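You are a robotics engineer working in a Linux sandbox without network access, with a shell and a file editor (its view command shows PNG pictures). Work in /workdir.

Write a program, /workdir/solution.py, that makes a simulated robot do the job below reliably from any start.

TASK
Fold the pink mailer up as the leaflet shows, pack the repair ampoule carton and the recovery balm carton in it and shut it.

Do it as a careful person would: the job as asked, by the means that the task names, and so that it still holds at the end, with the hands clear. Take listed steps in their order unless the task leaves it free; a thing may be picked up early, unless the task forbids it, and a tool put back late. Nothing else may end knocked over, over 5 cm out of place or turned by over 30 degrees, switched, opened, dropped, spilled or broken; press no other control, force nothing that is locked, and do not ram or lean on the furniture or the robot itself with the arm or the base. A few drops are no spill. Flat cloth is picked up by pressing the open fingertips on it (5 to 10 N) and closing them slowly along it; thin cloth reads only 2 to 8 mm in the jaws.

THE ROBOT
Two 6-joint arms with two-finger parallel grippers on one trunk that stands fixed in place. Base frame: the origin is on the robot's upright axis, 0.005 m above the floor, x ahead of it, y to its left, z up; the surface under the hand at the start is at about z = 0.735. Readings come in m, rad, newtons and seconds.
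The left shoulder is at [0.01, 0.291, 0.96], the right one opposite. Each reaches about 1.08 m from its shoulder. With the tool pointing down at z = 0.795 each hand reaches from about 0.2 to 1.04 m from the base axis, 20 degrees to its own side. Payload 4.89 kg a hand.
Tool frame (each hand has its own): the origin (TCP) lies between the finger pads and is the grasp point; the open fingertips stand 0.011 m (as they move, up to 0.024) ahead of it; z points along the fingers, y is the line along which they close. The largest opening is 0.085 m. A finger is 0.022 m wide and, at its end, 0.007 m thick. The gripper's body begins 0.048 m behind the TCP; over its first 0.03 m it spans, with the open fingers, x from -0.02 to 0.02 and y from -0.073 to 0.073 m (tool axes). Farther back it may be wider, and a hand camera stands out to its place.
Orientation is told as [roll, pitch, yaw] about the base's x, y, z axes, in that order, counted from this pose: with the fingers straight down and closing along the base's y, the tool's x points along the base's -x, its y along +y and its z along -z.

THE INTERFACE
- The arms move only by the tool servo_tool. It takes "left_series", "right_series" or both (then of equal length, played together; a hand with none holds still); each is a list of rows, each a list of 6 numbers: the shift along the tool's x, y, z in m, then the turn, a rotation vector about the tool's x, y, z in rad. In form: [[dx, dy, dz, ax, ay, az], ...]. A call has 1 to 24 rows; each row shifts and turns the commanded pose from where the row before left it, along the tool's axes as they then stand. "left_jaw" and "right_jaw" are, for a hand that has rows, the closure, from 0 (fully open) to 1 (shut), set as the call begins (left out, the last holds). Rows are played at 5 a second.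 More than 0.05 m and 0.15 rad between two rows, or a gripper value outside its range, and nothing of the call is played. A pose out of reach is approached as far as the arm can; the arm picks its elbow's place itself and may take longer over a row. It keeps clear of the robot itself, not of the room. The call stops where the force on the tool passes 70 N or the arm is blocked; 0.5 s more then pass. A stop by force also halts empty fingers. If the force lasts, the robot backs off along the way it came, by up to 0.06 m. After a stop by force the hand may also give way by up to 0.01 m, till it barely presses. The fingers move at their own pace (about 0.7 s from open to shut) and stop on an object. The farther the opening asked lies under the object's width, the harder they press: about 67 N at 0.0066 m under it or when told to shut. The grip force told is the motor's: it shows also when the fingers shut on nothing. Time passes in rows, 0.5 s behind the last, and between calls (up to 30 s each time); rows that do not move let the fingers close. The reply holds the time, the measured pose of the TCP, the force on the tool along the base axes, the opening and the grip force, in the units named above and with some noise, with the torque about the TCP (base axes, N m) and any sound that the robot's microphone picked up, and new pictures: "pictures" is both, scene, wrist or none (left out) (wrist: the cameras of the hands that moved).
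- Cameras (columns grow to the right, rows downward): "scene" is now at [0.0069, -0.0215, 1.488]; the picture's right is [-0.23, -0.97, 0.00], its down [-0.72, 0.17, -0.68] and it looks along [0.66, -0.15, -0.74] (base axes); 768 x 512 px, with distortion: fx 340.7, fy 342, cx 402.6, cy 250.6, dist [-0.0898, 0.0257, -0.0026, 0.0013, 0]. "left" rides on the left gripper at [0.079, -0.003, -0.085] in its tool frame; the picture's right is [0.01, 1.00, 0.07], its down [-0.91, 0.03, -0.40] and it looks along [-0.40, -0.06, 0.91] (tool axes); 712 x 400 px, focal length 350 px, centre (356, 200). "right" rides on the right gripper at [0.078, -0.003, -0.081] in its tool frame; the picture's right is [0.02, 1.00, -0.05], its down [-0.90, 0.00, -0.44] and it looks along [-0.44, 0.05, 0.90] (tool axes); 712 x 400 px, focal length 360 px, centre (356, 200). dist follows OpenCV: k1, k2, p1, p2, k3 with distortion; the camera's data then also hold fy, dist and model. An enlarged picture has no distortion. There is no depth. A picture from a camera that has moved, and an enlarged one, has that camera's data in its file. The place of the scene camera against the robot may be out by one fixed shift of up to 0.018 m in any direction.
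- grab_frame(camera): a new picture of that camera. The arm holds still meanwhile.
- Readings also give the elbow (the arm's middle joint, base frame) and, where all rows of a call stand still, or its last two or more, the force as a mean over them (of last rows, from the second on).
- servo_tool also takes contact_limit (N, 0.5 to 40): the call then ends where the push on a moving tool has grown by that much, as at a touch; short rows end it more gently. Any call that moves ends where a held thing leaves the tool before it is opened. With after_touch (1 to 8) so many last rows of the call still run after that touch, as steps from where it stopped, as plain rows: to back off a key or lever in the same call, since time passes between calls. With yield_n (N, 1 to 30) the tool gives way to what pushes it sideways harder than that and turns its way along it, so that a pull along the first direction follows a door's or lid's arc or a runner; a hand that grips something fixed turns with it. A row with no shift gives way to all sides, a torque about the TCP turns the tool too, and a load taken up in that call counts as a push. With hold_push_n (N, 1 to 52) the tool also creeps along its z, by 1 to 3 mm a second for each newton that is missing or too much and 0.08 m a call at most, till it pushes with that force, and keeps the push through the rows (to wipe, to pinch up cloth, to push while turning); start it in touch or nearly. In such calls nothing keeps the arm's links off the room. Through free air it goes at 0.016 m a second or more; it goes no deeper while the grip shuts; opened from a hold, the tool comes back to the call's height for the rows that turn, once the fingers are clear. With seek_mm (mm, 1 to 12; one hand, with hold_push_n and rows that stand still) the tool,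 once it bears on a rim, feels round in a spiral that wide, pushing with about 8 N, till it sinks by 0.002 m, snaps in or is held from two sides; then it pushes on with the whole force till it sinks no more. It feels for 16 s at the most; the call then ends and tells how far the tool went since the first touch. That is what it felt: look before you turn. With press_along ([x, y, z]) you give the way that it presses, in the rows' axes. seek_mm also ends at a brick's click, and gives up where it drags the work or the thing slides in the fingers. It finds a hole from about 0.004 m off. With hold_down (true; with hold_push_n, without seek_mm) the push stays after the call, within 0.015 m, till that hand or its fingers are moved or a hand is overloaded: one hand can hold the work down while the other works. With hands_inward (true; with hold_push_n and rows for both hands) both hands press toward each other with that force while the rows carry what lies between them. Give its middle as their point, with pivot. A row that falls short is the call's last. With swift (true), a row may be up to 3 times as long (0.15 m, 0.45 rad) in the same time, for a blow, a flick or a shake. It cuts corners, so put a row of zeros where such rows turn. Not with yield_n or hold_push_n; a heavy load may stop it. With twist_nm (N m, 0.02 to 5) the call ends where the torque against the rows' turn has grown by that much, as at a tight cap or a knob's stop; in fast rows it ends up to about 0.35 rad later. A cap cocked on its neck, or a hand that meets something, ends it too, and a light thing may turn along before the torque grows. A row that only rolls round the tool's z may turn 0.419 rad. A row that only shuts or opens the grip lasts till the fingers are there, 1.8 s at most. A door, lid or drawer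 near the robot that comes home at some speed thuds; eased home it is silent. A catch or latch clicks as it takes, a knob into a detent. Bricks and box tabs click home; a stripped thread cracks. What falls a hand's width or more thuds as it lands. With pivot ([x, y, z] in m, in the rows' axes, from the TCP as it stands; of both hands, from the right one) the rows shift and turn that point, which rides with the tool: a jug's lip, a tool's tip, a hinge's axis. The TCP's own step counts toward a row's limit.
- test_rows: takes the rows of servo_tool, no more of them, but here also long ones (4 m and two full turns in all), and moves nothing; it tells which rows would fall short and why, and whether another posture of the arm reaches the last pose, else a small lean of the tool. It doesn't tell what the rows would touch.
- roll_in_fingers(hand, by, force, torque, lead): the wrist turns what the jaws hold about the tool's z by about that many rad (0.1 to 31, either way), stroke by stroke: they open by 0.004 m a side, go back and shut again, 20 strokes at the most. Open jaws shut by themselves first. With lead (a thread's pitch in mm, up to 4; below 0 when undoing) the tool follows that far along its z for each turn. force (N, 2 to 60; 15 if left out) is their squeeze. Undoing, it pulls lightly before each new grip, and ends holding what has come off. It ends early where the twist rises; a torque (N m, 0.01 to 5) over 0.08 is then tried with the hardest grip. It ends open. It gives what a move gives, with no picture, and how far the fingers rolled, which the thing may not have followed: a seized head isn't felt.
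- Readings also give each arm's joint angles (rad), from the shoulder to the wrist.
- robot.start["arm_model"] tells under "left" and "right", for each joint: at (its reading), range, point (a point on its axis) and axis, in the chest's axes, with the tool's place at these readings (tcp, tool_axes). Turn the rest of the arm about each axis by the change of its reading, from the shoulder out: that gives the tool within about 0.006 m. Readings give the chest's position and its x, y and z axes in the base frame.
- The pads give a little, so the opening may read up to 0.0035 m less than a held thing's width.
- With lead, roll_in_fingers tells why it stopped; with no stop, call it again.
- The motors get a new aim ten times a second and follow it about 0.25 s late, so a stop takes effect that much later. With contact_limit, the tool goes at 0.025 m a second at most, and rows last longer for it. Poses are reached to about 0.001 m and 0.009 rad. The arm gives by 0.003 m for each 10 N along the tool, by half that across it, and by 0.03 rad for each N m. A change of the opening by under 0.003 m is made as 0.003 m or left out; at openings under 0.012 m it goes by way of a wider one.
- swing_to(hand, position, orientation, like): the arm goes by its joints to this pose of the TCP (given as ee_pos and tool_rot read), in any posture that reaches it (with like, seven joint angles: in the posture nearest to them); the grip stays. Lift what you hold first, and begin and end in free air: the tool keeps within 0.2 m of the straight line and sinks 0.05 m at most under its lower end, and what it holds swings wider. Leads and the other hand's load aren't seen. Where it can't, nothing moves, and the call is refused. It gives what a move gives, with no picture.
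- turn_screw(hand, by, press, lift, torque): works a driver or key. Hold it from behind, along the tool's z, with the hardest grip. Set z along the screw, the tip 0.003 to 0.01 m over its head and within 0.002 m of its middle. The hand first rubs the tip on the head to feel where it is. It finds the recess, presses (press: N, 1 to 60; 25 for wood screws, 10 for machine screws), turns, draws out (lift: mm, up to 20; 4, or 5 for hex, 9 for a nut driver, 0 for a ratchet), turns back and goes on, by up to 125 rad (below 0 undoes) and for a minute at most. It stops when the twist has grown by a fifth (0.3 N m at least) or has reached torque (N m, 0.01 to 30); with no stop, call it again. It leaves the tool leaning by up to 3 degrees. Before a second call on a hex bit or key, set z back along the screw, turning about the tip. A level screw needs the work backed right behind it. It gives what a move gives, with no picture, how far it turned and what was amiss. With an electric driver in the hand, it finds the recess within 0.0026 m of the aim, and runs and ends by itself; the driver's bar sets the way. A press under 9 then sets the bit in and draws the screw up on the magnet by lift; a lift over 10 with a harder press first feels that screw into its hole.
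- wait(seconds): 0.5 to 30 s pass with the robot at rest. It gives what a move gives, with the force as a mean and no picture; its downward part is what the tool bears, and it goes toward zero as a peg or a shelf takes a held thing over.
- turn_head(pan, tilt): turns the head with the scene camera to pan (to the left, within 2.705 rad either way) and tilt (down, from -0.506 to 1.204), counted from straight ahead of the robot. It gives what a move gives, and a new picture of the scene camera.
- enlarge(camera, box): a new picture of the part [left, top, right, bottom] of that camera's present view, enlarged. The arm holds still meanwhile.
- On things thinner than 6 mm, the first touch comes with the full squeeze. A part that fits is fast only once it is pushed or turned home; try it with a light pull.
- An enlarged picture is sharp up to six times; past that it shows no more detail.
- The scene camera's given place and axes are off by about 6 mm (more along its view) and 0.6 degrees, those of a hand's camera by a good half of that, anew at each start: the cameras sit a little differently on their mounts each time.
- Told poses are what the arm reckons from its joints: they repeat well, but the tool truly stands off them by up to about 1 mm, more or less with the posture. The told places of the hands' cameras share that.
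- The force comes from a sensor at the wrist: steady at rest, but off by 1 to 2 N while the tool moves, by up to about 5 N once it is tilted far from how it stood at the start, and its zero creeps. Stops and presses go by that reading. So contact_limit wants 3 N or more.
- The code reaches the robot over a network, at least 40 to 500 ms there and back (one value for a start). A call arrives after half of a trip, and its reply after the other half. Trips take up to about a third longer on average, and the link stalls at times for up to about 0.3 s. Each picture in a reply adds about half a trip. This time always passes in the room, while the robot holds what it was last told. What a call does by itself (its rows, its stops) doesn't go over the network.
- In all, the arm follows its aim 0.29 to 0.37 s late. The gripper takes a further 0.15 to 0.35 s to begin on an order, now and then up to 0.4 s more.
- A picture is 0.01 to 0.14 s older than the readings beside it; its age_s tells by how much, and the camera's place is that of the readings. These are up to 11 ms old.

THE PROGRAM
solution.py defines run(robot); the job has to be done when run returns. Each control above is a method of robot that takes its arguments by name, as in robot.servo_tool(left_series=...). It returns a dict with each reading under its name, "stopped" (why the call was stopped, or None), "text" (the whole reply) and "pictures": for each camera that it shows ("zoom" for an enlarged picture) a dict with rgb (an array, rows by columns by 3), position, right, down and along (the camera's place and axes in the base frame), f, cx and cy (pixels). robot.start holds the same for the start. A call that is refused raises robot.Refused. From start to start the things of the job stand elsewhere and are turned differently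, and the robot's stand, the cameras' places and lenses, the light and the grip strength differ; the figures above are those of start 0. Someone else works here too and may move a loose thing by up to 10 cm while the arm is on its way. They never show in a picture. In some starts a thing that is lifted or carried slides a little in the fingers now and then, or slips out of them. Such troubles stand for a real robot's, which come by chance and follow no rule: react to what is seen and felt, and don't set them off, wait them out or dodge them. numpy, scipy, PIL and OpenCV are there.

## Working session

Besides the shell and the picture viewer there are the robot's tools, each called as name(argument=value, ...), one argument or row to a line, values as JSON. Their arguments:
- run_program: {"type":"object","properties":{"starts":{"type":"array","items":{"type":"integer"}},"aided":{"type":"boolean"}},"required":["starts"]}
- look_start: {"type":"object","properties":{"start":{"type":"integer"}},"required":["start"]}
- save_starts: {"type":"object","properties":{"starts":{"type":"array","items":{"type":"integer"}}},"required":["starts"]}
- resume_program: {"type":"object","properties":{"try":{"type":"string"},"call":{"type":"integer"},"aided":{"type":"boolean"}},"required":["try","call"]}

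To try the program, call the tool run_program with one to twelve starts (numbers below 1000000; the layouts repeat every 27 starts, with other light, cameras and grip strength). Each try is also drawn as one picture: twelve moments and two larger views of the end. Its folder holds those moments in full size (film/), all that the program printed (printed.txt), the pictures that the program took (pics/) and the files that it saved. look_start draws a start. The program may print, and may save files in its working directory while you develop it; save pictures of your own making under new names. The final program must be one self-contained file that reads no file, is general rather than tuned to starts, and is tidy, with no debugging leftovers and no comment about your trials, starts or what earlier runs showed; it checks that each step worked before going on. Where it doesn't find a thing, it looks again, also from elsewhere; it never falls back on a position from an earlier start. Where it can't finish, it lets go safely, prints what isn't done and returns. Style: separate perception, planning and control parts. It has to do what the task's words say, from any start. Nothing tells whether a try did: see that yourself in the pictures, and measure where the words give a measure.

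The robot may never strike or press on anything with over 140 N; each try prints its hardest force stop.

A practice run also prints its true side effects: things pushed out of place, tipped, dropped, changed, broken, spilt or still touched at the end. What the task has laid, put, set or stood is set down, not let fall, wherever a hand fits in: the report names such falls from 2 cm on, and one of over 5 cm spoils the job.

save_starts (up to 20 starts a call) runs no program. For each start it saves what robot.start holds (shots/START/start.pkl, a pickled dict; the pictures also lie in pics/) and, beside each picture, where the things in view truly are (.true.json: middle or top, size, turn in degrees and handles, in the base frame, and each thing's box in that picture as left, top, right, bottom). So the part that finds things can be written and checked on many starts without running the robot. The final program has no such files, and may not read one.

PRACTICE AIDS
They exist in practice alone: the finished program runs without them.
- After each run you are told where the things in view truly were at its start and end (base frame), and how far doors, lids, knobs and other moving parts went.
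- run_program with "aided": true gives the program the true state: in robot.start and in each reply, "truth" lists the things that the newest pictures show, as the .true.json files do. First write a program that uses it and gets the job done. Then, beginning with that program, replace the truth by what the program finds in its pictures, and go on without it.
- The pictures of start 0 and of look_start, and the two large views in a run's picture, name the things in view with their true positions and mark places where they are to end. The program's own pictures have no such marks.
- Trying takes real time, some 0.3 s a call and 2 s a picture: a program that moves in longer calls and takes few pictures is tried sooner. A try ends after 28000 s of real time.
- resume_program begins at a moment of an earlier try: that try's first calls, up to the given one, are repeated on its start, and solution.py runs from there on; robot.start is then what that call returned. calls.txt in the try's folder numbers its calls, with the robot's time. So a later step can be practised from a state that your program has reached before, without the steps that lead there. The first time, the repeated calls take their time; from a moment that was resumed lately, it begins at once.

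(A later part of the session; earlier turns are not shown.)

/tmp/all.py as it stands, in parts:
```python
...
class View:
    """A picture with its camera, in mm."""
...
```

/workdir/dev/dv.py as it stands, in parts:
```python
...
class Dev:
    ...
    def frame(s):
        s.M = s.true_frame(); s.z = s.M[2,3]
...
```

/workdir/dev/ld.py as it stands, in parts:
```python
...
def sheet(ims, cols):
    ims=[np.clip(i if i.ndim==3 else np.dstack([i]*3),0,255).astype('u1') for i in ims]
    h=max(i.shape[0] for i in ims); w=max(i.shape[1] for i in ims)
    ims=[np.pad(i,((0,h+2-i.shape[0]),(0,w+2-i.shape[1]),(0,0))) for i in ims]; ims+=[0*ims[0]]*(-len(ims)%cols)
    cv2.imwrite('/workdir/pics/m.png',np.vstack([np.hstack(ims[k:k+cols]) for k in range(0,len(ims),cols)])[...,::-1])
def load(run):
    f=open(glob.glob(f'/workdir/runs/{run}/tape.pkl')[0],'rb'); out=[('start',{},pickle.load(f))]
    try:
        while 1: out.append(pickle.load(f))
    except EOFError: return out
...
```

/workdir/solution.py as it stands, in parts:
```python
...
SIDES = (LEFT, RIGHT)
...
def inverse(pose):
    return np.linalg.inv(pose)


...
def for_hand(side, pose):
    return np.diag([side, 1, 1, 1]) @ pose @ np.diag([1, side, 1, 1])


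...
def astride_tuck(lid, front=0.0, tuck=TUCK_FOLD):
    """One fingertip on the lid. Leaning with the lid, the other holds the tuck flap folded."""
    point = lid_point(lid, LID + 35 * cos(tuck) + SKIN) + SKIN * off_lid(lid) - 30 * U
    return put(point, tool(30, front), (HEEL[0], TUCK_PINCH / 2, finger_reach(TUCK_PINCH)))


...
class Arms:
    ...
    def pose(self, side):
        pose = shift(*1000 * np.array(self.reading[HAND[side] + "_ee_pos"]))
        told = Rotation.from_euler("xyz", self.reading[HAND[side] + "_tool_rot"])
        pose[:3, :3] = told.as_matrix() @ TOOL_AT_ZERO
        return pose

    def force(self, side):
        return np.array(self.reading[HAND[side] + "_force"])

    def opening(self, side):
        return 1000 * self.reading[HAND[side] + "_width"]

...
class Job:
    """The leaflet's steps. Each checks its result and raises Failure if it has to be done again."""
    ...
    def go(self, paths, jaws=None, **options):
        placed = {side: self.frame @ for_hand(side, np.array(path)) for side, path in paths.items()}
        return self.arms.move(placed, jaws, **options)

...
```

run_program(
  starts=[12,13,14,15,16],
)

```text
start 12: the program ran to its end; ended at 680 s after 282 calls; force stops 0; side effects: none; picture: runs/069_start12/film.png
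truly, at the start (base frame, m): pink mailer middle [0.714, -0.034, 0.737], turned -92.0 degrees; repair ampoule carton middle [0.754, 0.292, 0.745], turned -67.0 degrees; pink mailer inside top [0.718, -0.034, 0.738], turned -92.0 degrees; recovery balm carton middle [0.81, -0.308, 0.744], turned -63.0 degrees; pink mailer right inner wall middle [0.709, -0.226, 0.737], turned to 0.0 degrees (shut 90.0, open 0.0); pink mailer left inner wall middle [0.72, 0.157, 0.737], turned to 0.0 degrees (shut 90.0, open 0.0); pink mailer right wall top middle [0.71, -0.191, 0.737], turned to 0.0 degrees (shut 90.0, open 0.0); pink mailer left wall top middle [0.719, 0.123, 0.737], turned to 0.0 degrees (shut 90.0, open 0.0); pink mailer right outer wall middle [0.711, -0.157, 0.737], turned to -0.0 degrees (shut 90.0, open 0.0); pink mailer left outer wall middle [0.718, 0.088, 0.737], turned to -0.0 degrees (shut 90.0, open 0.0); pink mailer right back ear middle [0.795, -0.148, 0.737], turned to 0.0 degrees (shut 90.0, open 0.0); blue plug middle [0.876, -0.508, 0.741], turned 82.0 degrees; pink mailer right front ear middle [0.627, -0.143, 0.737], turned to -0.0 degrees (shut 90.0, open 0.0); yellow plug middle [0.901, -0.492, 0.741], turned 83.0 degrees; pink mailer left front ear middle [0.634, 0.079, 0.737], turned to -0.0 degrees (shut 90.0, open 0.0); pink mailer left back ear middle [0.802, 0.075, 0.737], turned to 0.0 degrees (shut 90.0, open 0.0)
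truly, at the end (base frame, m): pink mailer middle [0.675, -0.025, 0.737], turned -84.0 degrees; pink mailer right wall top middle [0.685, -0.112, 0.8], turned to 87.0 degrees (shut 90.0, open 0.0); pink mailer left wall top middle [0.665, 0.062, 0.8], turned to 93.3 degrees (shut 90.0, open 0.0); pink mailer right front ear middle [0.655, -0.115, 0.767], turned to 89.5 degrees (shut 90.0, open 0.0); pink mailer right outer wall middle [0.685, -0.115, 0.769], turned to 89.6 degrees (shut 90.0, open 0.0); pink mailer left front ear middle [0.635, 0.059, 0.767], turned to 89.5 degrees (shut 90.0, open 0.0); pink mailer left outer wall middle [0.665, 0.065, 0.769], turned to 89.6 degrees (shut 90.0, open 0.0); pink mailer right inner wall middle [0.685, -0.108, 0.769], turned to 92.3 degrees (shut 90.0, open 0.0); pink mailer right lid wing middle [0.685, -0.101, 0.774], turned to 96.5 degrees (shut 90.0, open 0.0); pink mailer left inner wall middle [0.666, 0.058, 0.768], turned to 86.1 degrees (shut 90.0, open 0.0); pink mailer left lid wing middle [0.668, 0.052, 0.774], turned to 96.0 degrees (shut 90.0, open 0.0); pink mailer lid middle [0.676, -0.025, 0.797], turned to 91.4 degrees (shut 90.0, open 0.0); blue plug middle [0.876, -0.508, 0.741], turned 82.0 degrees; yellow plug middle [0.901, -0.492, 0.741], turned 83.0 degrees; pink mailer front wall middle [0.621, -0.031, 0.768], turned to 89.3 degrees (shut 90.0, open 0.0); pink mailer tuck flap middle [0.624, -0.031, 0.767], turned to 88.2 degrees (shut 90.0, open 0.0)
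truly, parts that move: pink mailer right inner wall turns from 90 (shut) to 0 (open) degrees: 0 at the start, 0 to 109.8 on the way, 92.3 at the end; pink mailer left inner wall turns from 90 (shut) to 0 (open) degrees: 0 at the start, 0 to 101 on the way, 86.1 at the end; pink mailer right wall top turns from 90 (shut) to 0 (open) degrees: 0 at the start, 0 to 99.6 on the way, 87 at the end; pink mailer left wall top turns from 90 (shut) to 0 (open) degrees: 0 at the start, 0 to 99.4 on the way, 93.3 at the end; pink mailer right outer wall turns from 90 (shut) to 0 (open) degrees: -0 at the start, -0.1 to 92.6 on the way, 89.6 at the end; pink mailer left outer wall turns from 90 (shut) to 0 (open) degrees: -0 at the start, -0 to 93.1 on the way, 89.6 at the end; pink mailer right back ear turns from 90 (shut) to 0 (open) degrees: 0 at the start, 0 to 140.4 on the way, 89.5 at the end; pink mailer right front ear turns from 90 (shut) to 0 (open) degrees: -0 at the start, -0 to 143 on the way, 89.5 at the end
The mailer is folded, packed and shut.

start 13: the program ran to its end; ended at 648 s after 293 calls; force stops 0; side effects: none; picture: runs/069_start13/film.png
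truly, at the start (base frame, m): pink mailer middle [0.763, 0.004, 0.742], turned -58.0 degrees; repair ampoule carton middle [0.773, 0.303, 0.75], turned -59.0 degrees; pink mailer inside top [0.766, 0.006, 0.744], turned -58.0 degrees; recovery balm carton middle [0.871, -0.362, 0.75], turned -54.0 degrees; pink mailer left inner wall middle [0.661, 0.166, 0.742], turned to 0.0 degrees (shut 90.0, open 0.0); pink mailer left wall top middle [0.679, 0.137, 0.742], turned to 0.0 degrees (shut 90.0, open 0.0); pink mailer left outer wall middle [0.697, 0.108, 0.742], turned to -0.0 degrees (shut 90.0, open 0.0); pink mailer left front ear middle [0.632, 0.053, 0.742], turned to -0.0 degrees (shut 90.0, open 0.0); pink mailer left back ear middle [0.775, 0.143, 0.742], turned to 0.0 degrees (shut 90.0, open 0.0); pink mailer left lid wing middle [0.852, 0.181, 0.742], turned to 0.0 degrees (shut 90.0, open 0.0); pink mailer front wall middle [0.69, -0.042, 0.742], turned to 0.0 degrees (shut 90.0, open 0.0); pink mailer back wall middle [0.835, 0.049, 0.742], turned to -0.0 degrees (shut 90.0, open 0.0)
truly, at the end (base frame, m): pink mailer middle [0.678, 0.003, 0.742], turned -79.0 degrees; pink mailer right wall top middle [0.694, -0.084, 0.805], turned to 93.7 degrees (shut 90.0, open 0.0); pink mailer left wall top middle [0.661, 0.089, 0.805], turned to 93.7 degrees (shut 90.0, open 0.0); pink mailer right outer wall middle [0.695, -0.087, 0.774], turned to 89.6 degrees (shut 90.0, open 0.0); pink mailer left front ear middle [0.631, 0.083, 0.773], turned to 89.5 degrees (shut 90.0, open 0.0); pink mailer left outer wall middle [0.661, 0.092, 0.774], turned to 89.6 degrees (shut 90.0, open 0.0); pink mailer right inner wall middle [0.694, -0.08, 0.774], turned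 to 85.6 degrees (shut 90.0, open 0.0); pink mailer right lid wing middle [0.694, -0.073, 0.78], turned to 95.8 degrees (shut 90.0, open 0.0); pink mailer left inner wall middle [0.662, 0.085, 0.774], turned to 85.6 degrees (shut 90.0, open 0.0); pink mailer left lid wing middle [0.664, 0.079, 0.78], turned to 94.7 degrees (shut 90.0, open 0.0); pink mailer lid middle [0.678, 0.003, 0.803], turned to 91.4 degrees (shut 90.0, open 0.0); pink mailer front wall middle [0.624, -0.008, 0.774], turned to 89.3 degrees (shut 90.0, open 0.0); pink mailer tuck flap middle [0.627, -0.007, 0.773], turned to 88.1 degrees (shut 90.0, open 0.0); pink mailer back wall middle [0.73, 0.013, 0.774], turned to 91.1 degrees (shut 90.0, open 0.0); blue plug middle [0.99, -0.483, 0.748], turned 99.0 degrees; yellow plug middle [1.011, -0.462, 0.748], turned 100.0 degrees
truly, parts that move: pink mailer left inner wall turns from 90 (shut) to 0 (open) degrees: 0 at the start, 0 to 100.4 on the way, 85.6 at the end; pink mailer left wall top turns from 90 (shut) to 0 (open) degrees: 0 at the start, 0 to 99.2 on the way, 93.7 at the end; pink mailer left outer wall turns from 90 (shut) to 0 (open) degrees: -0 at the start, -0.4 to 92.3 on the way, 89.6 at the end; pink mailer left front ear turns from 90 (shut) to 0 (open) degrees: -0 at the start, -0 to 142.3 on the way, 89.5 at the end; pink mailer left back ear turns from 90 (shut) to 0 (open) degrees: 0 at the start, 0 to 140.8 on the way, 89.5 at the end; pink mailer left lid wing turns from 90 (shut) to 0 (open) degrees: 0 at the start, 0 to 169.4 on the way, 94.7 at the end; pink mailer front wall turns from 90 (shut) to 0 (open) degrees: 0 at the start, -3.1 to 90.1 on the way, 89.3 at the end; pink mailer back wall turns from 90 (shut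) to 0 (open) degrees: -0 at the start, -0.4 to 102.5 on the way, 91.1 at the end
The mailer is folded, packed and shut.

start 14: the program ran to its end; ended at 628 s after 287 calls; force stops 0; side effects: none; picture: runs/069_start14/film.png
truly, at the start (base frame, m): pink mailer middle [0.804, -0.32, 0.732], turned -86.0 degrees; repair ampoule carton middle [0.906, 0.046, 0.74], turned -111.0 degrees; pink mailer inside top [0.808, -0.32, 0.733], turned -86.0 degrees; recovery balm carton middle [0.77, -0.61, 0.74], turned -77.0 degrees; pink mailer right front ear middle [0.729, -0.437, 0.732], turned to -0.0 degrees (shut 90.0, open 0.0); pink mailer left inner wall middle [0.79, -0.129, 0.732], turned to 0.0 degrees (shut 90.0, open 0.0); pink mailer front wall middle [0.719, -0.326, 0.732], turned to 0.0 degrees (shut 90.0, open 0.0); pink mailer left front ear middle [0.712, -0.215, 0.732], turned to -0.0 degrees (shut 90.0, open 0.0)
truly, at the end (base frame, m): pink mailer middle [0.75, -0.213, 0.732], turned -92.0 degrees; repair ampoule carton middle [0.757, -0.179, 0.743], turned -92.0 degrees; pink mailer inside top [0.754, -0.214, 0.733], turned -92.0 degrees; pink mailer right wall top middle [0.746, -0.301, 0.795], turned to 85.9 degrees (shut 90.0, open 0.0); pink mailer left wall top middle [0.753, -0.126, 0.795], turned to 91.4 degrees (shut 90.0, open 0.0); pink mailer right front ear middle [0.716, -0.3, 0.762], turned to 89.5 degrees (shut 90.0, open 0.0); pink mailer left front ear middle [0.722, -0.125, 0.762], turned to 89.5 degrees (shut 90.0, open 0.0); pink mailer left outer wall middle [0.753, -0.122, 0.763], turned to 89.6 degrees (shut 90.0, open 0.0); pink mailer right outer wall middle [0.746, -0.304, 0.763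], turned to 89.6 degrees (shut 90.0, open 0.0); pink mailer right inner wall middle [0.746, -0.297, 0.764], turned to 93.4 degrees (shut 90.0, open 0.0); pink mailer left inner wall middle [0.753, -0.13, 0.763], turned to 87.9 degrees (shut 90.0, open 0.0); pink mailer right lid wing middle [0.748, -0.291, 0.769], turned to 95.3 degrees (shut 90.0, open 0.0); pink mailer left lid wing middle [0.754, -0.137, 0.769], turned to 96.6 degrees (shut 90.0, open 0.0); pink mailer right back ear middle [0.776, -0.302, 0.761], turned to 89.5 degrees (shut 90.0, open 0.0); pink mailer lid middle [0.75, -0.213, 0.792], turned to 91.4 degrees (shut 90.0, open 0.0); pink mailer front wall middle [0.695, -0.211, 0.763], turned to 89.2 degrees (shut 90.0, open 0.0)
truly, parts that move: pink mailer right front ear turns from 90 (shut) to 0 (open) degrees: -0 at the start, -0 to 141 on the way, 89.5 at the end; pink mailer left inner wall turns from 90 (shut) to 0 (open) degrees: 0 at the start, 0 to 108.9 on the way, 87.9 at the end; pink mailer front wall turns from 90 (shut) to 0 (open) degrees: 0 at the start, -3.2 to 90.3 on the way, 89.2 at the end; pink mailer left front ear turns from 90 (shut) to 0 (open) degrees: -0 at the start, -0 to 146.2 on the way, 89.5 at the end; pink mailer left outer wall turns from 90 (shut) to 0 (open) degrees: -0 at the start, -0 to 93.4 on the way, 89.6 at the end; pink mailer right outer wall turns from 90 (shut) to 0 (open) degrees: -0 at the start, -0.1 to 92.4 on the way, 89.6 at the end; pink mailer right wall top turns from 90 (shut) to 0 (open) degrees: 0 at the start, 0 to 99.4 on the way, 85.9 at the end; pink mailer left wall top turns from 90 (shut) to 0 (open) degrees: 0 at the start, 0 to 99.1 on the way, 91.4 at the end
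The mailer is folded, packed and shut.

start 15: the program ran to its end; ended at 726 s after 320 calls; force stops 0; side effects: none; picture: runs/069_start15/film.png
truly, at the start (base frame, m): pink mailer middle [0.762, 0.089, 0.733], turned -64.0 degrees; repair ampoule carton middle [0.747, 0.401, 0.741], turned -80.0 degrees; pink mailer inside top [0.765, 0.091, 0.734], turned -64.0 degrees; recovery balm carton middle [0.867, -0.236, 0.741], turned -88.0 degrees; pink mailer left inner wall middle [0.677, 0.261, 0.733], turned to 0.0 degrees (shut 90.0, open 0.0); pink mailer left front ear middle [0.637, 0.151, 0.733], turned to -0.0 degrees (shut 90.0, open 0.0); pink mailer left wall top middle [0.692, 0.23, 0.733], turned to 0.0 degrees (shut 90.0, open 0.0); pink mailer right front ear middle [0.736, -0.048, 0.733], turned to -0.0 degrees (shut 90.0, open 0.0); pink mailer left outer wall middle [0.707, 0.199, 0.733], turned to -0.0 degrees (shut 90.0, open 0.0); pink mailer front wall middle [0.685, 0.051, 0.733], turned to 0.0 degrees (shut 90.0, open 0.0); pink mailer right inner wall middle [0.847, -0.083, 0.733], turned to 0.0 degrees (shut 90.0, open 0.0); pink mailer right wall top middle [0.832, -0.052, 0.733], turned to 0.0 degrees (shut 90.0, open 0.0); pink mailer left back ear middle [0.788, 0.226, 0.733], turned to 0.0 degrees (shut 90.0, open 0.0); pink mailer right outer wall middle [0.816, -0.021, 0.733], turned to -0.0 degrees (shut 90.0, open 0.0); pink mailer back wall middle [0.839, 0.127, 0.733], turned to -0.0 degrees (shut 90.0, open 0.0); pink mailer left lid wing middle [0.868, 0.256, 0.733], turned to 0.0 degrees (shut 90.0, open 0.0)
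truly, at the end (base frame, m): pink mailer middle [0.674, 0.01, 0.733], turned -93.0 degrees; repair ampoule carton middle [0.681, 0.047, 0.744], turned -93.0 degrees; pink mailer inside top [0.678, 0.01, 0.734], turned -93.0 degrees; recovery balm carton middle [0.68, -0.023, 0.744], turned -93.0 degrees; pink mailer right lid wing middle [0.672, -0.067, 0.824], turned to 95.7 degrees (shut 90.0, open 0.0); pink mailer left lid wing middle [0.681, 0.087, 0.824], turned to 95.4 degrees (shut 90.0, open 0.0); pink mailer right wall top middle [0.668, -0.077, 0.796], turned to 93.3 degrees (shut 90.0, open 0.0); pink mailer left wall top middle [0.679, 0.098, 0.796], turned to 92.9 degrees (shut 90.0, open 0.0); pink mailer right outer wall middle [0.668, -0.08, 0.764], turned to 89.6 degrees (shut 90.0, open 0.0); pink mailer left outer wall middle [0.679, 0.101, 0.764], turned to 89.6 degrees (shut 90.0, open 0.0); pink mailer right inner wall middle [0.669, -0.073, 0.764], turned to 86.0 degrees (shut 90.0, open 0.0); pink mailer left inner wall middle [0.679, 0.094, 0.764], turned to 86.5 degrees (shut 90.0, open 0.0); pink mailer tuck flap middle [0.638, 0.013, 0.872], turned to 69.8 degrees (shut 90.0, open 0.0); pink mailer lid middle [0.695, 0.009, 0.838], turned to 35.3 degrees (shut 90.0, open 0.0); pink mailer front wall middle [0.62, 0.014, 0.764], turned to 90.7 degrees (shut 90.0, open 0.0); pink mailer back wall middle [0.727, 0.007, 0.764], turned to 91.1 degrees (shut 90.0, open 0.0)
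truly, parts that move: pink mailer left inner wall turns from 90 (shut) to 0 (open) degrees: 0 at the start, 0 to 102.1 on the way, 86.5 at the end; pink mailer left front ear turns from 90 (shut) to 0 (open) degrees: -0 at the start, -0 to 144.7 on the way, 89.5 at the end; pink mailer left wall top turns from 90 (shut) to 0 (open) degrees: 0 at the start, 0 to 99.1 on the way, 92.9 at the end; pink mailer right front ear turns from 90 (shut) to 0 (open) degrees: -0 at the start, -0 to 145.9 on the way, 89.5 at the end; pink mailer left outer wall turns from 90 (shut) to 0 (open) degrees: -0 at the start, -0.4 to 93 on the way, 89.6 at the end; pink mailer front wall turns from 90 (shut) to 0 (open) degrees: 0 at the start, -3.2 to 90.8 on the way, 90.7 at the end; pink mailer right inner wall turns from 90 (shut) to 0 (open) degrees: 0 at the start, 0 to 99.6 on the way, 86 at the end; pink mailer right wall top turns from 90 (shut) to 0 (open) degrees: 0 at the start, 0 to 99.5 on the way, 93.3 at the end
Trouble trying to shut the lid: the tuck flap did not pass the front wall
Trouble trying to shut the lid: the tuck flap did not pass the front wall
Trouble trying to shut the lid: the box is not to be seen from the side
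Trouble trying to shut the lid: the box is not to be seen from the side
Trouble trying to shut the lid: the box is not to be seen from the side
Not done: shut the lid

start 16: the program ran to its end; ended at 653 s after 302 calls; force stops 0; side effects: none; picture: runs/069_start16/film.png
truly, at the start (base frame, m): pink mailer middle [0.731, 0.002, 0.746], turned -103.0 degrees; repair ampoule carton middle [0.776, 0.283, 0.753], turned -87.0 degrees; pink mailer inside top [0.735, 0.001, 0.747], turned -103.0 degrees; recovery balm carton middle [0.819, -0.337, 0.754], turned -98.0 degrees; pink mailer right inner wall middle [0.689, -0.185, 0.746], turned to 0.0 degrees (shut 90.0, open 0.0); pink mailer right wall top middle [0.696, -0.151, 0.746], turned to 0.0 degrees (shut 90.0, open 0.0); pink mailer right outer wall middle [0.704, -0.117, 0.746], turned to -0.0 degrees (shut 90.0, open 0.0); pink mailer right back ear middle [0.789, -0.125, 0.746], turned to 0.0 degrees (shut 90.0, open 0.0); pink mailer right lid wing middle [0.874, -0.136, 0.746], turned to 0.0 degrees (shut 90.0, open 0.0); pink mailer right front ear middle [0.625, -0.088, 0.746], turned to -0.0 degrees (shut 90.0, open 0.0); pink mailer left front ear middle [0.674, 0.129, 0.746], turned to -0.0 degrees (shut 90.0, open 0.0); blue plug middle [0.921, -0.525, 0.751], turned 89.0 degrees; yellow plug middle [0.944, -0.507, 0.751], turned 90.0 degrees; red plug middle [0.968, -0.49, 0.751], turned -75.0 degrees; blue plug middle [0.922, -0.551, 0.751], turned 89.0 degrees; pink mailer front wall middle [0.648, 0.021, 0.746], turned to 0.0 degrees (shut 90.0, open 0.0)
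truly, at the end (base frame, m): pink mailer middle [0.696, -0.012, 0.746], turned -83.0 degrees; pink mailer left wall top middle [0.685, 0.075, 0.809], turned to 93.3 degrees (shut 90.0, open 0.0); pink mailer right wall top middle [0.707, -0.099, 0.809], turned to 85.3 degrees (shut 90.0, open 0.0); pink mailer left front ear middle [0.655, 0.071, 0.776], turned to 89.5 degrees (shut 90.0, open 0.0); pink mailer left outer wall middle [0.684, 0.078, 0.778], turned to 89.6 degrees (shut 90.0, open 0.0); pink mailer right front ear middle [0.677, -0.103, 0.776], turned to 89.5 degrees (shut 90.0, open 0.0); pink mailer right outer wall middle [0.707, -0.103, 0.778], turned to 89.6 degrees (shut 90.0, open 0.0); pink mailer left inner wall middle [0.685, 0.071, 0.777], turned to 86.0 degrees (shut 90.0, open 0.0); pink mailer right inner wall middle [0.706, -0.095, 0.778], turned to 94.0 degrees (shut 90.0, open 0.0); pink mailer left lid wing middle [0.687, 0.064, 0.783], turned to 96.0 degrees (shut 90.0, open 0.0); pink mailer right lid wing middle [0.707, -0.089, 0.783], turned to 95.8 degrees (shut 90.0, open 0.0); pink mailer lid middle [0.696, -0.012, 0.806], turned to 91.4 degrees (shut 90.0, open 0.0); pink mailer front wall middle [0.642, -0.019, 0.777], turned to 89.3 degrees (shut 90.0, open 0.0); pink mailer tuck flap middle [0.645, -0.019, 0.776], turned to 88.2 degrees (shut 90.0, open 0.0); pink mailer back wall middle [0.749, -0.005, 0.777], turned to 91.1 degrees (shut 90.0, open 0.0); blue plug middle [0.921, -0.525, 0.751], turned 89.0 degrees
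truly, parts that move: pink mailer right inner wall turns from 90 (shut) to 0 (open) degrees: 0 at the start, 0 to 108.7 on the way, 94 at the end; pink mailer right wall top turns from 90 (shut) to 0 (open) degrees: 0 at the start, 0 to 99.5 on the way, 85.3 at the end; pink mailer right outer wall turns from 90 (shut) to 0 (open) degrees: -0 at the start, -0 to 91.7 on the way, 89.6 at the end; pink mailer right back ear turns from 90 (shut) to 0 (open) degrees: 0 at the start, 0 to 139.1 on the way, 89.5 at the end; pink mailer right lid wing turns from 90 (shut) to 0 (open) degrees: 0 at the start, -2.5 to 172 on the way, 95.8 at the end; pink mailer right front ear turns from 90 (shut) to 0 (open) degrees: -0 at the start, -0 to 143.4 on the way, 89.5 at the end; pink mailer left front ear turns from 90 (shut) to 0 (open) degrees: -0 at the start, -0 to 144.6 on the way, 89.5 at the end; pink mailer front wall turns from 90 (shut) to 0 (open) degrees: 0 at the start, -3.3 to 90.3 on the way, 89.3 at the end
Trouble trying to pack the repair ampoule carton: a move stopped in row 9 (left hand): the held thing left the tool; the commanded pose is now the measured one
The mailer is folded, packed and shut.
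```

```bash
cd /workdir/dev; ls ../runs/069_start15; ls ../runs/069_start15/pics | grep png | tail -14; sed -n '266,322p' ../runs/069_start15/calls.txt | cut -c1-170
```

```text
calls.txt
film
film.png
pics
printed.txt
solution.py
286_zoom.png
308_zoom.png
313_zoom.png
315_left.png
325_left.png
331_zoom.png
334_left.png
343_left.png
350_zoom.png
352_right.png
356_zoom.png
358_right.png
362_zoom.png
364_right.png
266 600.3 s servo_tool
267 601.8 s servo_tool
268 605.2 s servo_tool
269 605.4 s enlarge
270 609.1 s servo_tool
271 609.3 s grab_frame
272 613.2 s servo_tool
273 618.6 s servo_tool
274 621.1 s servo_tool
275 624.8 s servo_tool
276 626.5 s servo_tool
277 630.5 s servo_tool
278 633.7 s servo_tool
279 637.1 s servo_tool
280 637.3 s grab_frame
281 641.2 s servo_tool
282 642.9 s servo_tool
283 646.7 s servo_tool
284 648.2 s servo_tool
285 649.4 s servo_tool
286 649.6 s enlarge
287 653.9 s servo_tool
288 654.0 s grab_frame
289 657.9 s servo_tool
290 662.1 s servo_tool
291 663.8 s servo_tool
292 667.5 s servo_tool
293 669.2 s servo_tool
294 670.8 s servo_tool
295 673.7 s servo_tool
296 678.9 s servo_tool
297 679.0 s grab_frame
298 683.9 s servo_tool
299 685.6 s servo_tool
300 689.4 s servo_tool
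301 690.9 s servo_tool
302 692.1 s servo_tool
303 692.3 s enlarge
304 696.7 s servo_tool
305 696.9 s grab_frame
306 700.8 s servo_tool
307 702.2 s servo_tool
308 703.5 s servo_tool
309 703.7 s enlarge
310 707.9 s servo_tool
311 708.1 s grab_frame
312 712.0 s servo_tool
313 713.4 s servo_tool
314 714.7 s servo_tool
315 714.9 s enlarge
316 719.0 s servo_tool
317 719.2 s grab_frame
318 723.1 s servo_tool
319 724.5 s servo_tool
320 725.8 s servo_tool
```

```bash
cd /workdir/dev; python3 - <<'E'
from ld import *
d='/workdir/runs/069_start15/pics/'
sheet([cv2.resize(cv2.imread(d+n+'.png')[...,::-1],(500,310),interpolation=cv2.INTER_AREA) for n in '313_zoom 315_left 325_left 331_zoom 334_left 343_left 350_zoom 352_right 358_right'.split()],3)
E
for r in ../runs/06[478]_*; do echo $r $(grep -E "lead_tuck_in:[6789]" $r/log.txt | cut -d' ' -f2- | cut -c14-62 | tr '\n' '|'); done | cut -c9-
```

```text
064_start10
064_start27 6 r0,0,5 w34 TF=113 @-2,-2,0 y-0.1 |7 r2,0,3 w34 L=44 @-2,-1,0 y0.3 |8 r2,-2,4 w35 L=65 @-1,-1,0 y0.3 |9 r1,1,0 w34 TF=106 @-1,-1,0 y0.5 |
064_start28 6 l-1,0,5 w34 TF=111 @0,-2,0 y-0.3 |7 l-3,-2,6 w34 L=44 @0,-1,0 y-0.3 |8 l-3,-2,4 w34 L=65 @0,0,0 y-1.2 |9 l0,0,1 w34 TF=105 @2,-2,0 y-1.2 |
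064_start29
064_start30 6 l-1,-1,5 w34 TF=112 @0,-2,0 y-0.7 |7 l-5,-2,6 w34 L=44 @0,-1,0 y-0.6 |8 l-6,-2,6 w34 L=65 @1,0,0 y-1.1 |9 l-2,0,2 w34 TF=105 @3,-3,0 y-1.1 |
064_start31 6 l-2,-1,2 w34 TF=111 @1,-1,1 y-0.3 |7 l-1,-2,3 w34 L=44 @1,0,0 y-0.3 |8 l-2,-2,1 w34 L=65 @1,0,0 y-0.3 |9 l-1,0,-2 w34 TF=105 @2,-1,0 y-0.5 |
064_start32 6 l1,-1,5 w34 r0,6,0 w0 TF=111 @0,-2,0 y-0.3 |7 l0,0,2 w34 r0,7,1 w0 L=43 @-1,0,0 y-0.6 |8 l-1,1,0 w34 r0,8,1 w0 L=65 @-1,0,0 y-0.9 |9 l1,-1,2 w34 TF=105 @2,-2,0 y-0.6 |
064_start38
067_start29 6 r-1,-2,5 w35 TF=116 @1,-1,1 y0.5 |7 r1,-5,3 w35 L=46 @1,1,0 y0.7 |8 r0,-4,3 w34 L=67 @1,1,0 y1.0 |9 r-1,0,0 w34 TF=105 @-1,-2,0 y0.4 |
067_start33 6 r-1,1,4 w35 TF=114 @-1,0,0 y-0.2 |7 r-2,-1,4 w35 L=44 @-1,1,0 y0.1 |8 r-2,-2,4 w35 L=65 @-1,1,0 y0.1 |9 r-2,1,2 w34 TF=105 @-3,-1,0 y0.7 |
067_start34 6 r-1,-1,6 w34 TF=115 @0,-1,0 y0.3 |7 r1,0,4 w35 L=44 @0,0,0 y0.3 |8 r-1,1,3 w34 L=65 TF=112 @1,1,0 y0.3 |9 r0,1,1 w34 TF=105 @0,0,0 y0.6 |
067_start35
067_start36 6 r1,1,6 w34 TF=116 @1,-1,0 y1.2 |7 l-1,0,6 w0 r0,1,6 w34 L=45 @1,0,0 y1.0 |8 r0,0,7 w34 L=66 TF=113 @1,1,0 y1.4 |9 r0,2,1 w34 TF=105 @-2,-2,0 y1.2 |
067_start37 6 r-3,1,4 w34 TF=115 @0,-1,0 y0.1 |7 r-3,0,3 w34 L=45 @0,0,0 y-0.1 |8 r-4,0,3 w35 L=66 TF=111 @0,1,0 y1.0 |9 r-3,1,1 w34 TF=105 @-2,-2,0 y1.4 |
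067_start38
067_start57
068_start35 6 r-1,0,5 w34 TF=116 @0,0,0 y0.6 |7 r0,1,4 w34 L=44 @1,2,0 y0.6 |8 r-1,0,3 w35 L=64 @0,2,0 y0.9 !STOP row 8 (right|9 r0,1,2 w34 L=48 TF=70 @-2,-2,0 y0.9 |6 r0,-1,4 w33 L=40 TF=119 @0,2,0 y2.8 |7 r0,0,3 w33 L=45 @0,2,0 y2.8 |8 r-2,1,8 w33 L=65 @0,2,0 y2.9 |9 r0,0,2 w35 TF=105 @-3,0,0 y3.3 |
068_start38 6 l1,0,4 w34 TF=116 @0,-2,0 y-0.4 |7 l-2,-2,4 w35 L=43 @0,-1,0 y-0.4 |8 l-2,-1,7 w34 L=64 @0,-1,0 y-0.7 |9 l1,0,0 w34 TF=105 @0,-2,0 y-0.9 |
068_start55 6 l-2,-2,3 w34 TF=111 @2,-1,1 y-0.7 |7 l-1,-2,4 w35 L=43 TF=114 @2,-1,1 y-0.4 |8 l-1,-3,4 w34 L=64 @2,0,1 y-0.6 |9 l-1,-1,-1 w34 TF=106 @3,-1,1 y-0.8 |
068_start57 6 l-1,-1,4 w35 TF=112 @-1,0,0 y-1.3 |7 l-2,-2,3 w36 BW=91 L=43 @0,0,0 y-1.3 |8 l-2,-1,2 w35 L=64 @0,0,0 y-1.3 |9 l0,0,1 w34 TF=106 @1,-1,0 y-1.9 !STOP row 5 (le|9 l-1,-1,0 w34 r2,-1,3 w0 @1,-1,0 y-1.6 |
068_start61 6 r0,0,4 w34 TF=115 @1,-1,0 y0.5 |7 r1,-1,4 w35 L=45 @2,0,0 y0.4 |8 r2,0,3 w35 L=66 TF=113 @1,1,0 y1.0 |9 r0,0,0 w34 TF=105 @-1,-2,0 y0.8 |
068_start64 6 r0,-1,3 w34 TF=115 @0,0,0 y-0.1 |7 r2,-2,4 w34 L=45 @1,1,0 y0.3 |8 r2,-4,2 w34 L=66 TF=112 @1,1,0 y0.1 |9 r0,-1,0 w34 TF=105 @-1,-2,0 y-0.0 |
```

View /workdir/pics/m.png

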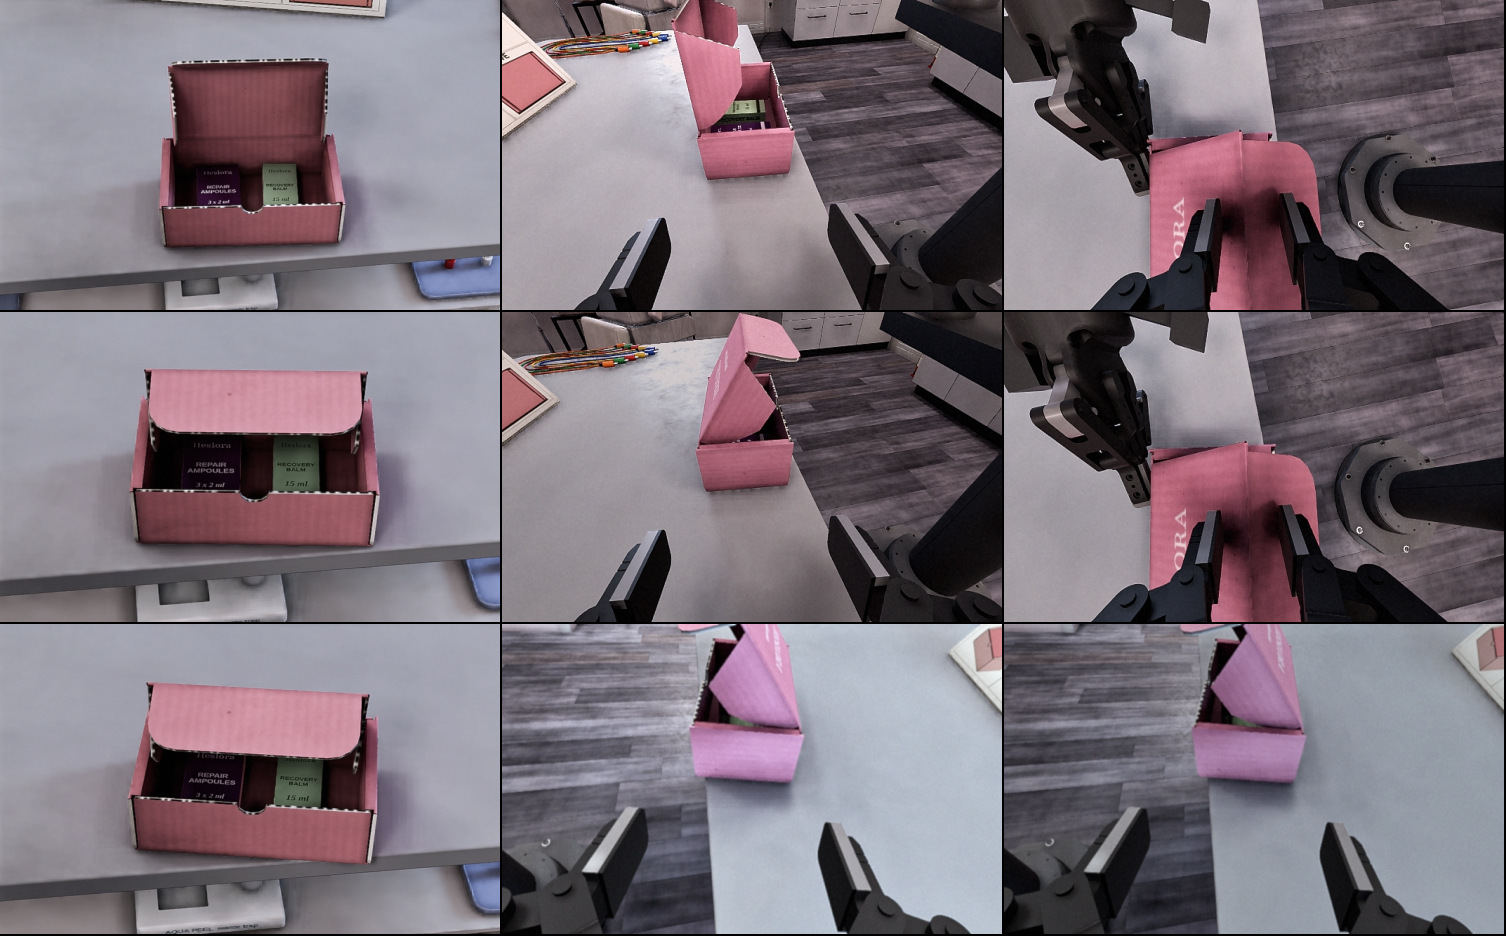

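```bash
cd /workdir/dev; for r in 068_start35 068_start38 068_start55; do n=$(grep -m1 "lead_tuck_in:8" ../runs/$r/log.txt | cut -d' ' -f1); sed -n "$((n-1)),$((n))p" ../runs/$r/calls.txt | tr '\n' ' '; echo; done
cat > x1.py <<'E'

def run(robot):
    np.set_printoptions(suppress=True, linewidth=200, precision=1)
    job = Job(robot); a = job.arms
    side = max(SIDES, key=a.opening)
    job.frame = a.pose(side) @ inverse(for_hand(side, astride_tuck(45, 45, 116)))
    def show(tag):
        T = {t['name']: t for t in a.reading.get('truth') or []}
        m = T.get('pink mailer')
        print(tag, side, job.frame[:3,:3].T@a.force(side), job.frame[:3,:3].T@a.force(-side), round(a.opening(side),1), [(n[12:], T[n]['now']) for n in ('pink mailer lid','pink mailer tuck flap','pink mailer left lid wing','pink mailer right lid wing','pink mailer front wall') if n in T], m and (np.array(m['centre'])*1000, m['tilt']))
    show('start')
    for ang in range(48, 70, 3):
        job.go({side: astride_tuck(ang, ang, 116)}, rest=2); show(ang)
E
cat src/*.py x1.py > ../solution.py
```

```text
278 626.9 s servo_tool 279 629.9 s servo_tool 
275 619.8 s servo_tool 276 622.6 s servo_tool 
275 628.4 s servo_tool 276 631.2 s servo_tool 
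```

resume_program(
  try="069_start15",
  call=277,
  aided=true,
)

```text
start 15: the program crashed; ended at 631 s after 0 calls; force stops 0; side effects: care box back is still touched; care box lid is still touched; care box flap is still touched; picture: runs/070_start15/film.png
truly, at the start (base frame, m): pink mailer middle [0.762, 0.089, 0.733], turned -64.0 degrees; repair ampoule carton middle [0.747, 0.401, 0.741], turned -80.0 degrees; pink mailer inside top [0.765, 0.091, 0.734], turned -64.0 degrees; recovery balm carton middle [0.867, -0.236, 0.741], turned -88.0 degrees; pink mailer left inner wall middle [0.677, 0.261, 0.733], turned to 0.0 degrees (shut 90.0, open 0.0); pink mailer left front ear middle [0.637, 0.151, 0.733], turned to -0.0 degrees (shut 90.0, open 0.0); pink mailer left wall top middle [0.692, 0.23, 0.733], turned to 0.0 degrees (shut 90.0, open 0.0); pink mailer right front ear middle [0.736, -0.048, 0.733], turned to -0.0 degrees (shut 90.0, open 0.0); pink mailer left outer wall middle [0.707, 0.199, 0.733], turned to -0.0 degrees (shut 90.0, open 0.0); pink mailer front wall middle [0.685, 0.051, 0.733], turned to 0.0 degrees (shut 90.0, open 0.0); pink mailer right inner wall middle [0.847, -0.083, 0.733], turned to 0.0 degrees (shut 90.0, open 0.0); pink mailer right wall top middle [0.832, -0.052, 0.733], turned to 0.0 degrees (shut 90.0, open 0.0); pink mailer left back ear middle [0.788, 0.226, 0.733], turned to 0.0 degrees (shut 90.0, open 0.0); pink mailer right outer wall middle [0.816, -0.021, 0.733], turned to -0.0 degrees (shut 90.0, open 0.0); pink mailer back wall middle [0.839, 0.127, 0.733], turned to -0.0 degrees (shut 90.0, open 0.0); pink mailer left lid wing middle [0.868, 0.256, 0.733], turned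 to 0.0 degrees (shut 90.0, open 0.0)
truly, at the end (base frame, m): pink mailer middle [0.69, 0.018, 0.733], turned -87.0 degrees; repair ampoule carton middle [0.694, 0.052, 0.744], turned -86.0 degrees; pink mailer inside top [0.694, 0.019, 0.734], turned -87.0 degrees; recovery balm carton middle [0.699, -0.014, 0.744], turned -88.0 degrees; pink mailer tuck flap middle [0.659, 0.017, 0.843], turned to 116.0 degrees (shut 90.0, open 0.0); pink mailer right back ear middle [0.724, -0.067, 0.762], turned to 89.5 degrees (shut 90.0, open 0.0); pink mailer lid middle [0.705, 0.019, 0.833], turned to 43.9 degrees (shut 90.0, open 0.0); pink mailer right inner wall middle [0.694, -0.065, 0.764], turned to 86.0 degrees (shut 90.0, open 0.0); pink mailer right wall top middle [0.695, -0.069, 0.796], turned to 93.3 degrees (shut 90.0, open 0.0); pink mailer right outer wall middle [0.695, -0.072, 0.764], turned to 89.6 degrees (shut 90.0, open 0.0); pink mailer back wall middle [0.743, 0.021, 0.764], turned to 91.2 degrees (shut 90.0, open 0.0); pink mailer right lid wing middle [0.693, -0.059, 0.816], turned to 95.8 degrees (shut 90.0, open 0.0); pink mailer right front ear middle [0.665, -0.071, 0.763], turned to 89.5 degrees (shut 90.0, open 0.0); pink mailer front wall middle [0.636, 0.016, 0.764], turned to 90.1 degrees (shut 90.0, open 0.0); pink mailer left lid wing middle [0.685, 0.096, 0.816], turned to 95.4 degrees (shut 90.0, open 0.0); pink mailer left wall top middle [0.685, 0.106, 0.796], turned to 92.9 degrees (shut 90.0, open 0.0)
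truly, parts that move: pink mailer left inner wall turns from 90 (shut) to 0 (open) degrees: 0 at the start, 0 to 102.1 on the way, 86.5 at the end; pink mailer left front ear turns from 90 (shut) to 0 (open) degrees: -0 at the start, -0 to 144.7 on the way, 89.5 at the end; pink mailer left wall top turns from 90 (shut) to 0 (open) degrees: 0 at the start, 0 to 99.1 on the way, 92.9 at the end; pink mailer right front ear turns from 90 (shut) to 0 (open) degrees: -0 at the start, -0 to 145.9 on the way, 89.5 at the end; pink mailer left outer wall turns from 90 (shut) to 0 (open) degrees: -0 at the start, -0.4 to 93 on the way, 89.6 at the end; pink mailer front wall turns from 90 (shut) to 0 (open) degrees: 0 at the start, -3.2 to 90.5 on the way, 90.1 at the end; pink mailer right inner wall turns from 90 (shut) to 0 (open) degrees: 0 at the start, 0 to 99.6 on the way, 86 at the end; pink mailer right wall top turns from 90 (shut) to 0 (open) degrees: 0 at the start, 0 to 99.5 on the way, 93.3 at the end
Traceback (most recent call last):
  File "solution.py", line 1506, in run
    job = Job(robot); a = job.arms
  File "solution.py", line 967, in __init__
    self.eyes = Eyes(robot)
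                ~~~~^^^^^^^
  File "solution.py", line 511, in __init__
    self.scene = View(robot.start["pictures"]["scene"], "scene")
                      ~~~~~~~~~~~~~~~~~~~~~~~^^^^^^^^^
KeyError: 'scene'
```

```bash
cd /workdir/dev; sed -i 's/^def run(robot):/Eyes = lambda r: None\ndef run(robot):/' x1.py; cat src/*.py x1.py > ../solution.py
```

```text
(no output)
```

resume_program(
  try="069_start15",
  call=277,
  aided=true,
)

```text
start 15: the program ran to its end; ended at 642 s after 8 calls; force stops 0; side effects: care box back is still touched; care box lid is still touched; care box flap is still touched; care box front is still touched; picture: runs/071_start15/film.png
truly, at the start (base frame, m): pink mailer middle [0.762, 0.089, 0.733], turned -64.0 degrees; repair ampoule carton middle [0.747, 0.401, 0.741], turned -80.0 degrees; pink mailer inside top [0.765, 0.091, 0.734], turned -64.0 degrees; recovery balm carton middle [0.867, -0.236, 0.741], turned -88.0 degrees; pink mailer left inner wall middle [0.677, 0.261, 0.733], turned to 0.0 degrees (shut 90.0, open 0.0); pink mailer left front ear middle [0.637, 0.151, 0.733], turned to -0.0 degrees (shut 90.0, open 0.0); pink mailer left wall top middle [0.692, 0.23, 0.733], turned to 0.0 degrees (shut 90.0, open 0.0); pink mailer right front ear middle [0.736, -0.048, 0.733], turned to -0.0 degrees (shut 90.0, open 0.0); pink mailer left outer wall middle [0.707, 0.199, 0.733], turned to -0.0 degrees (shut 90.0, open 0.0); pink mailer front wall middle [0.685, 0.051, 0.733], turned to 0.0 degrees (shut 90.0, open 0.0); pink mailer right inner wall middle [0.847, -0.083, 0.733], turned to 0.0 degrees (shut 90.0, open 0.0); pink mailer right wall top middle [0.832, -0.052, 0.733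], turned to 0.0 degrees (shut 90.0, open 0.0); pink mailer left back ear middle [0.788, 0.226, 0.733], turned to 0.0 degrees (shut 90.0, open 0.0); pink mailer right outer wall middle [0.816, -0.021, 0.733], turned to -0.0 degrees (shut 90.0, open 0.0); pink mailer back wall middle [0.839, 0.127, 0.733], turned to -0.0 degrees (shut 90.0, open 0.0); pink mailer left lid wing middle [0.868, 0.256, 0.733], turned to 0.0 degrees (shut 90.0, open 0.0)
truly, at the end (base frame, m): pink mailer middle [0.69, 0.018, 0.733], turned -87.0 degrees; recovery balm carton middle [0.7, -0.015, 0.744], turned -89.0 degrees; pink mailer tuck flap middle [0.648, 0.016, 0.805], turned to 115.2 degrees (shut 90.0, open 0.0); pink mailer front wall middle [0.637, 0.015, 0.764], turned to 91.2 degrees (shut 90.0, open 0.0); pink mailer lid middle [0.694, 0.018, 0.815], turned to 67.6 degrees (shut 90.0, open 0.0); pink mailer right inner wall middle [0.694, -0.066, 0.764], turned to 86.0 degrees (shut 90.0, open 0.0); pink mailer right wall top middle [0.695, -0.07, 0.796], turned to 93.3 degrees (shut 90.0, open 0.0); pink mailer right outer wall middle [0.695, -0.073, 0.764], turned to 89.6 degrees (shut 90.0, open 0.0); pink mailer right lid wing middle [0.689, -0.059, 0.793], turned to 95.8 degrees (shut 90.0, open 0.0); pink mailer back wall middle [0.744, 0.02, 0.764], turned to 91.2 degrees (shut 90.0, open 0.0); pink mailer left wall top middle [0.686, 0.105, 0.796], turned to 92.9 degrees (shut 90.0, open 0.0); pink mailer left inner wall middle [0.687, 0.102, 0.764], turned to 86.5 degrees (shut 90.0, open 0.0); pink mailer left outer wall middle [0.686, 0.109, 0.764], turned to 89.6 degrees (shut 90.0, open 0.0); mailer leaflet middle [1.192, 0.041, 0.864], turned -96.0 degrees
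truly, parts that move: pink mailer left inner wall turns from 90 (shut) to 0 (open) degrees: 0 at the start, 0 to 86.5 on the way, 86.5 at the end; pink mailer left front ear turns from 90 (shut) to 0 (open) degrees: -0 at the start, -0 to -0 on the way, -0 at the end; pink mailer left wall top turns from 90 (shut) to 0 (open) degrees: 0 at the start, 0 to 92.9 on the way, 92.9 at the end; pink mailer right front ear turns from 90 (shut) to 0 (open) degrees: -0 at the start, -0 to -0 on the way, -0 at the end; pink mailer left outer wall turns from 90 (shut) to 0 (open) degrees: -0 at the start, -0 to 89.6 on the way, 89.6 at the end; pink mailer front wall turns from 90 (shut) to 0 (open) degrees: 0 at the start, 0 to 91.2 on the way, 91.2 at the end; pink mailer right inner wall turns from 90 (shut) to 0 (open) degrees: 0 at the start, 0 to 86 on the way, 86 at the end; pink mailer right wall top turns from 90 (shut) to 0 (open) degrees: 0 at the start, 0 to 93.3 on the way, 93.3 at the end
start -1 [-1.2 -2.7  3.5] [-1.5  0.4 -0.8] 34.5 [('lid', 43.9), ('tuck flap', 116.0), ('left lid wing', 95.4), ('right lid wing', 95.8), ('front wall', 90.1)] (array([690.,  18., 733.]), 0)
48 -1 [-0.3 -2.8  3.9] [-1.2  1.4 -0.9] 34.5 [('lid', 47.2), ('tuck flap', 116.0), ('left lid wing', 95.4), ('right lid wing', 95.8), ('front wall', 90.1)] (array([690.,  18., 733.]), 0)
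51 -1 [-0.3 -3.1  3.2] [-1.9  0.8 -1. ] 34.5 [('lid', 50.1), ('tuck flap', 116.4), ('left lid wing', 95.4), ('right lid wing', 95.8), ('front wall', 90.1)] (array([690.,  18., 733.]), 0)
54 -1 [ 0.1 -3.2  3.5] [-1.9  1.  -0.8] 34.5 [('lid', 53.4), ('tuck flap', 115.9), ('left lid wing', 95.4), ('right lid wing', 95.8), ('front wall', 90.1)] (array([690.,  18., 733.]), 0)
57 -1 [-1.5 -2.9  2.9] [-1.5  0.8 -1.2] 34.5 [('lid', 56.4), ('tuck flap', 115.6), ('left lid wing', 95.4), ('right lid wing', 95.8), ('front wall', 90.1)] (array([690.,  19., 733.]), 0)
60 -1 [ 0.4 -3.7  3.6] [-2.   1.3 -0.7] 34.5 [('lid', 59.3), ('tuck flap', 115.5), ('left lid wing', 95.4), ('right lid wing', 95.8), ('front wall', 90.1)] (array([690.,  18., 733.]), 0)
63 -1 [-1.1 -2.8  3. ] [-1.3  0.9 -0.8] 34.8 [('lid', 62.5), ('tuck flap', 115.3), ('left lid wing', 95.4), ('right lid wing', 95.8), ('front wall', 90.1)] (array([691.,  19., 733.]), 0)
66 -1 [-0.5 -3.1  8.3] [-1.5  0.6 -0.9] 34.5 [('lid', 64.2), ('tuck flap', 115.6), ('left lid wing', 95.4), ('right lid wing', 95.8), ('front wall', 90.7)] (array([690.,  18., 733.]), 1)
69 -1 [-1.3 -4.7 10.5] [-1.5  1.2 -1.7] 36.0 [('lid', 67.6), ('tuck flap', 115.3), ('left lid wing', 95.4), ('right lid wing', 95.8), ('front wall', 91.2)] (array([690.,  18., 733.]), 0)
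```

```bash
cd /workdir/dev; ls ../runs/069_start15/pics | grep png | head -10 | tr '\n' ' '; cat ../runs/069_start15/pics/352_right.json | tr -d ' \n'; echo; cat >> ld.py <<'E'
def pic(run,name):
    d=f'/workdir/runs/{run}/pics/{name}'; p=json.load(open(d+'.json')); p['rgb']=cv2.imread(d+'.png')[...,::-1]; c=name.split('_')[1]
    return View(p,'scene' if c=='zoom' else c)
def pics(run): return [f.split('/')[-1][:-4] for f in sorted(glob.glob(f'/workdir/runs/{run}/pics/*.png'))]
E
```

```text
000_left.png 000_right.png 000_scene.png 001_scene.png 009_left.png 010_right.png 012_left.png 013_right.png 016_zoom.png 017_left.png {"position":[0.6537,-0.2719,0.9562],"right":[0.9966,-0.0428,0.0711],"down":[0.0146,-0.753,-0.6578],"along":[0.0817,0.6566,-0.7498],"f":362.5,"cx":356.0,"cy":200.0,"age_s":0.102}
```

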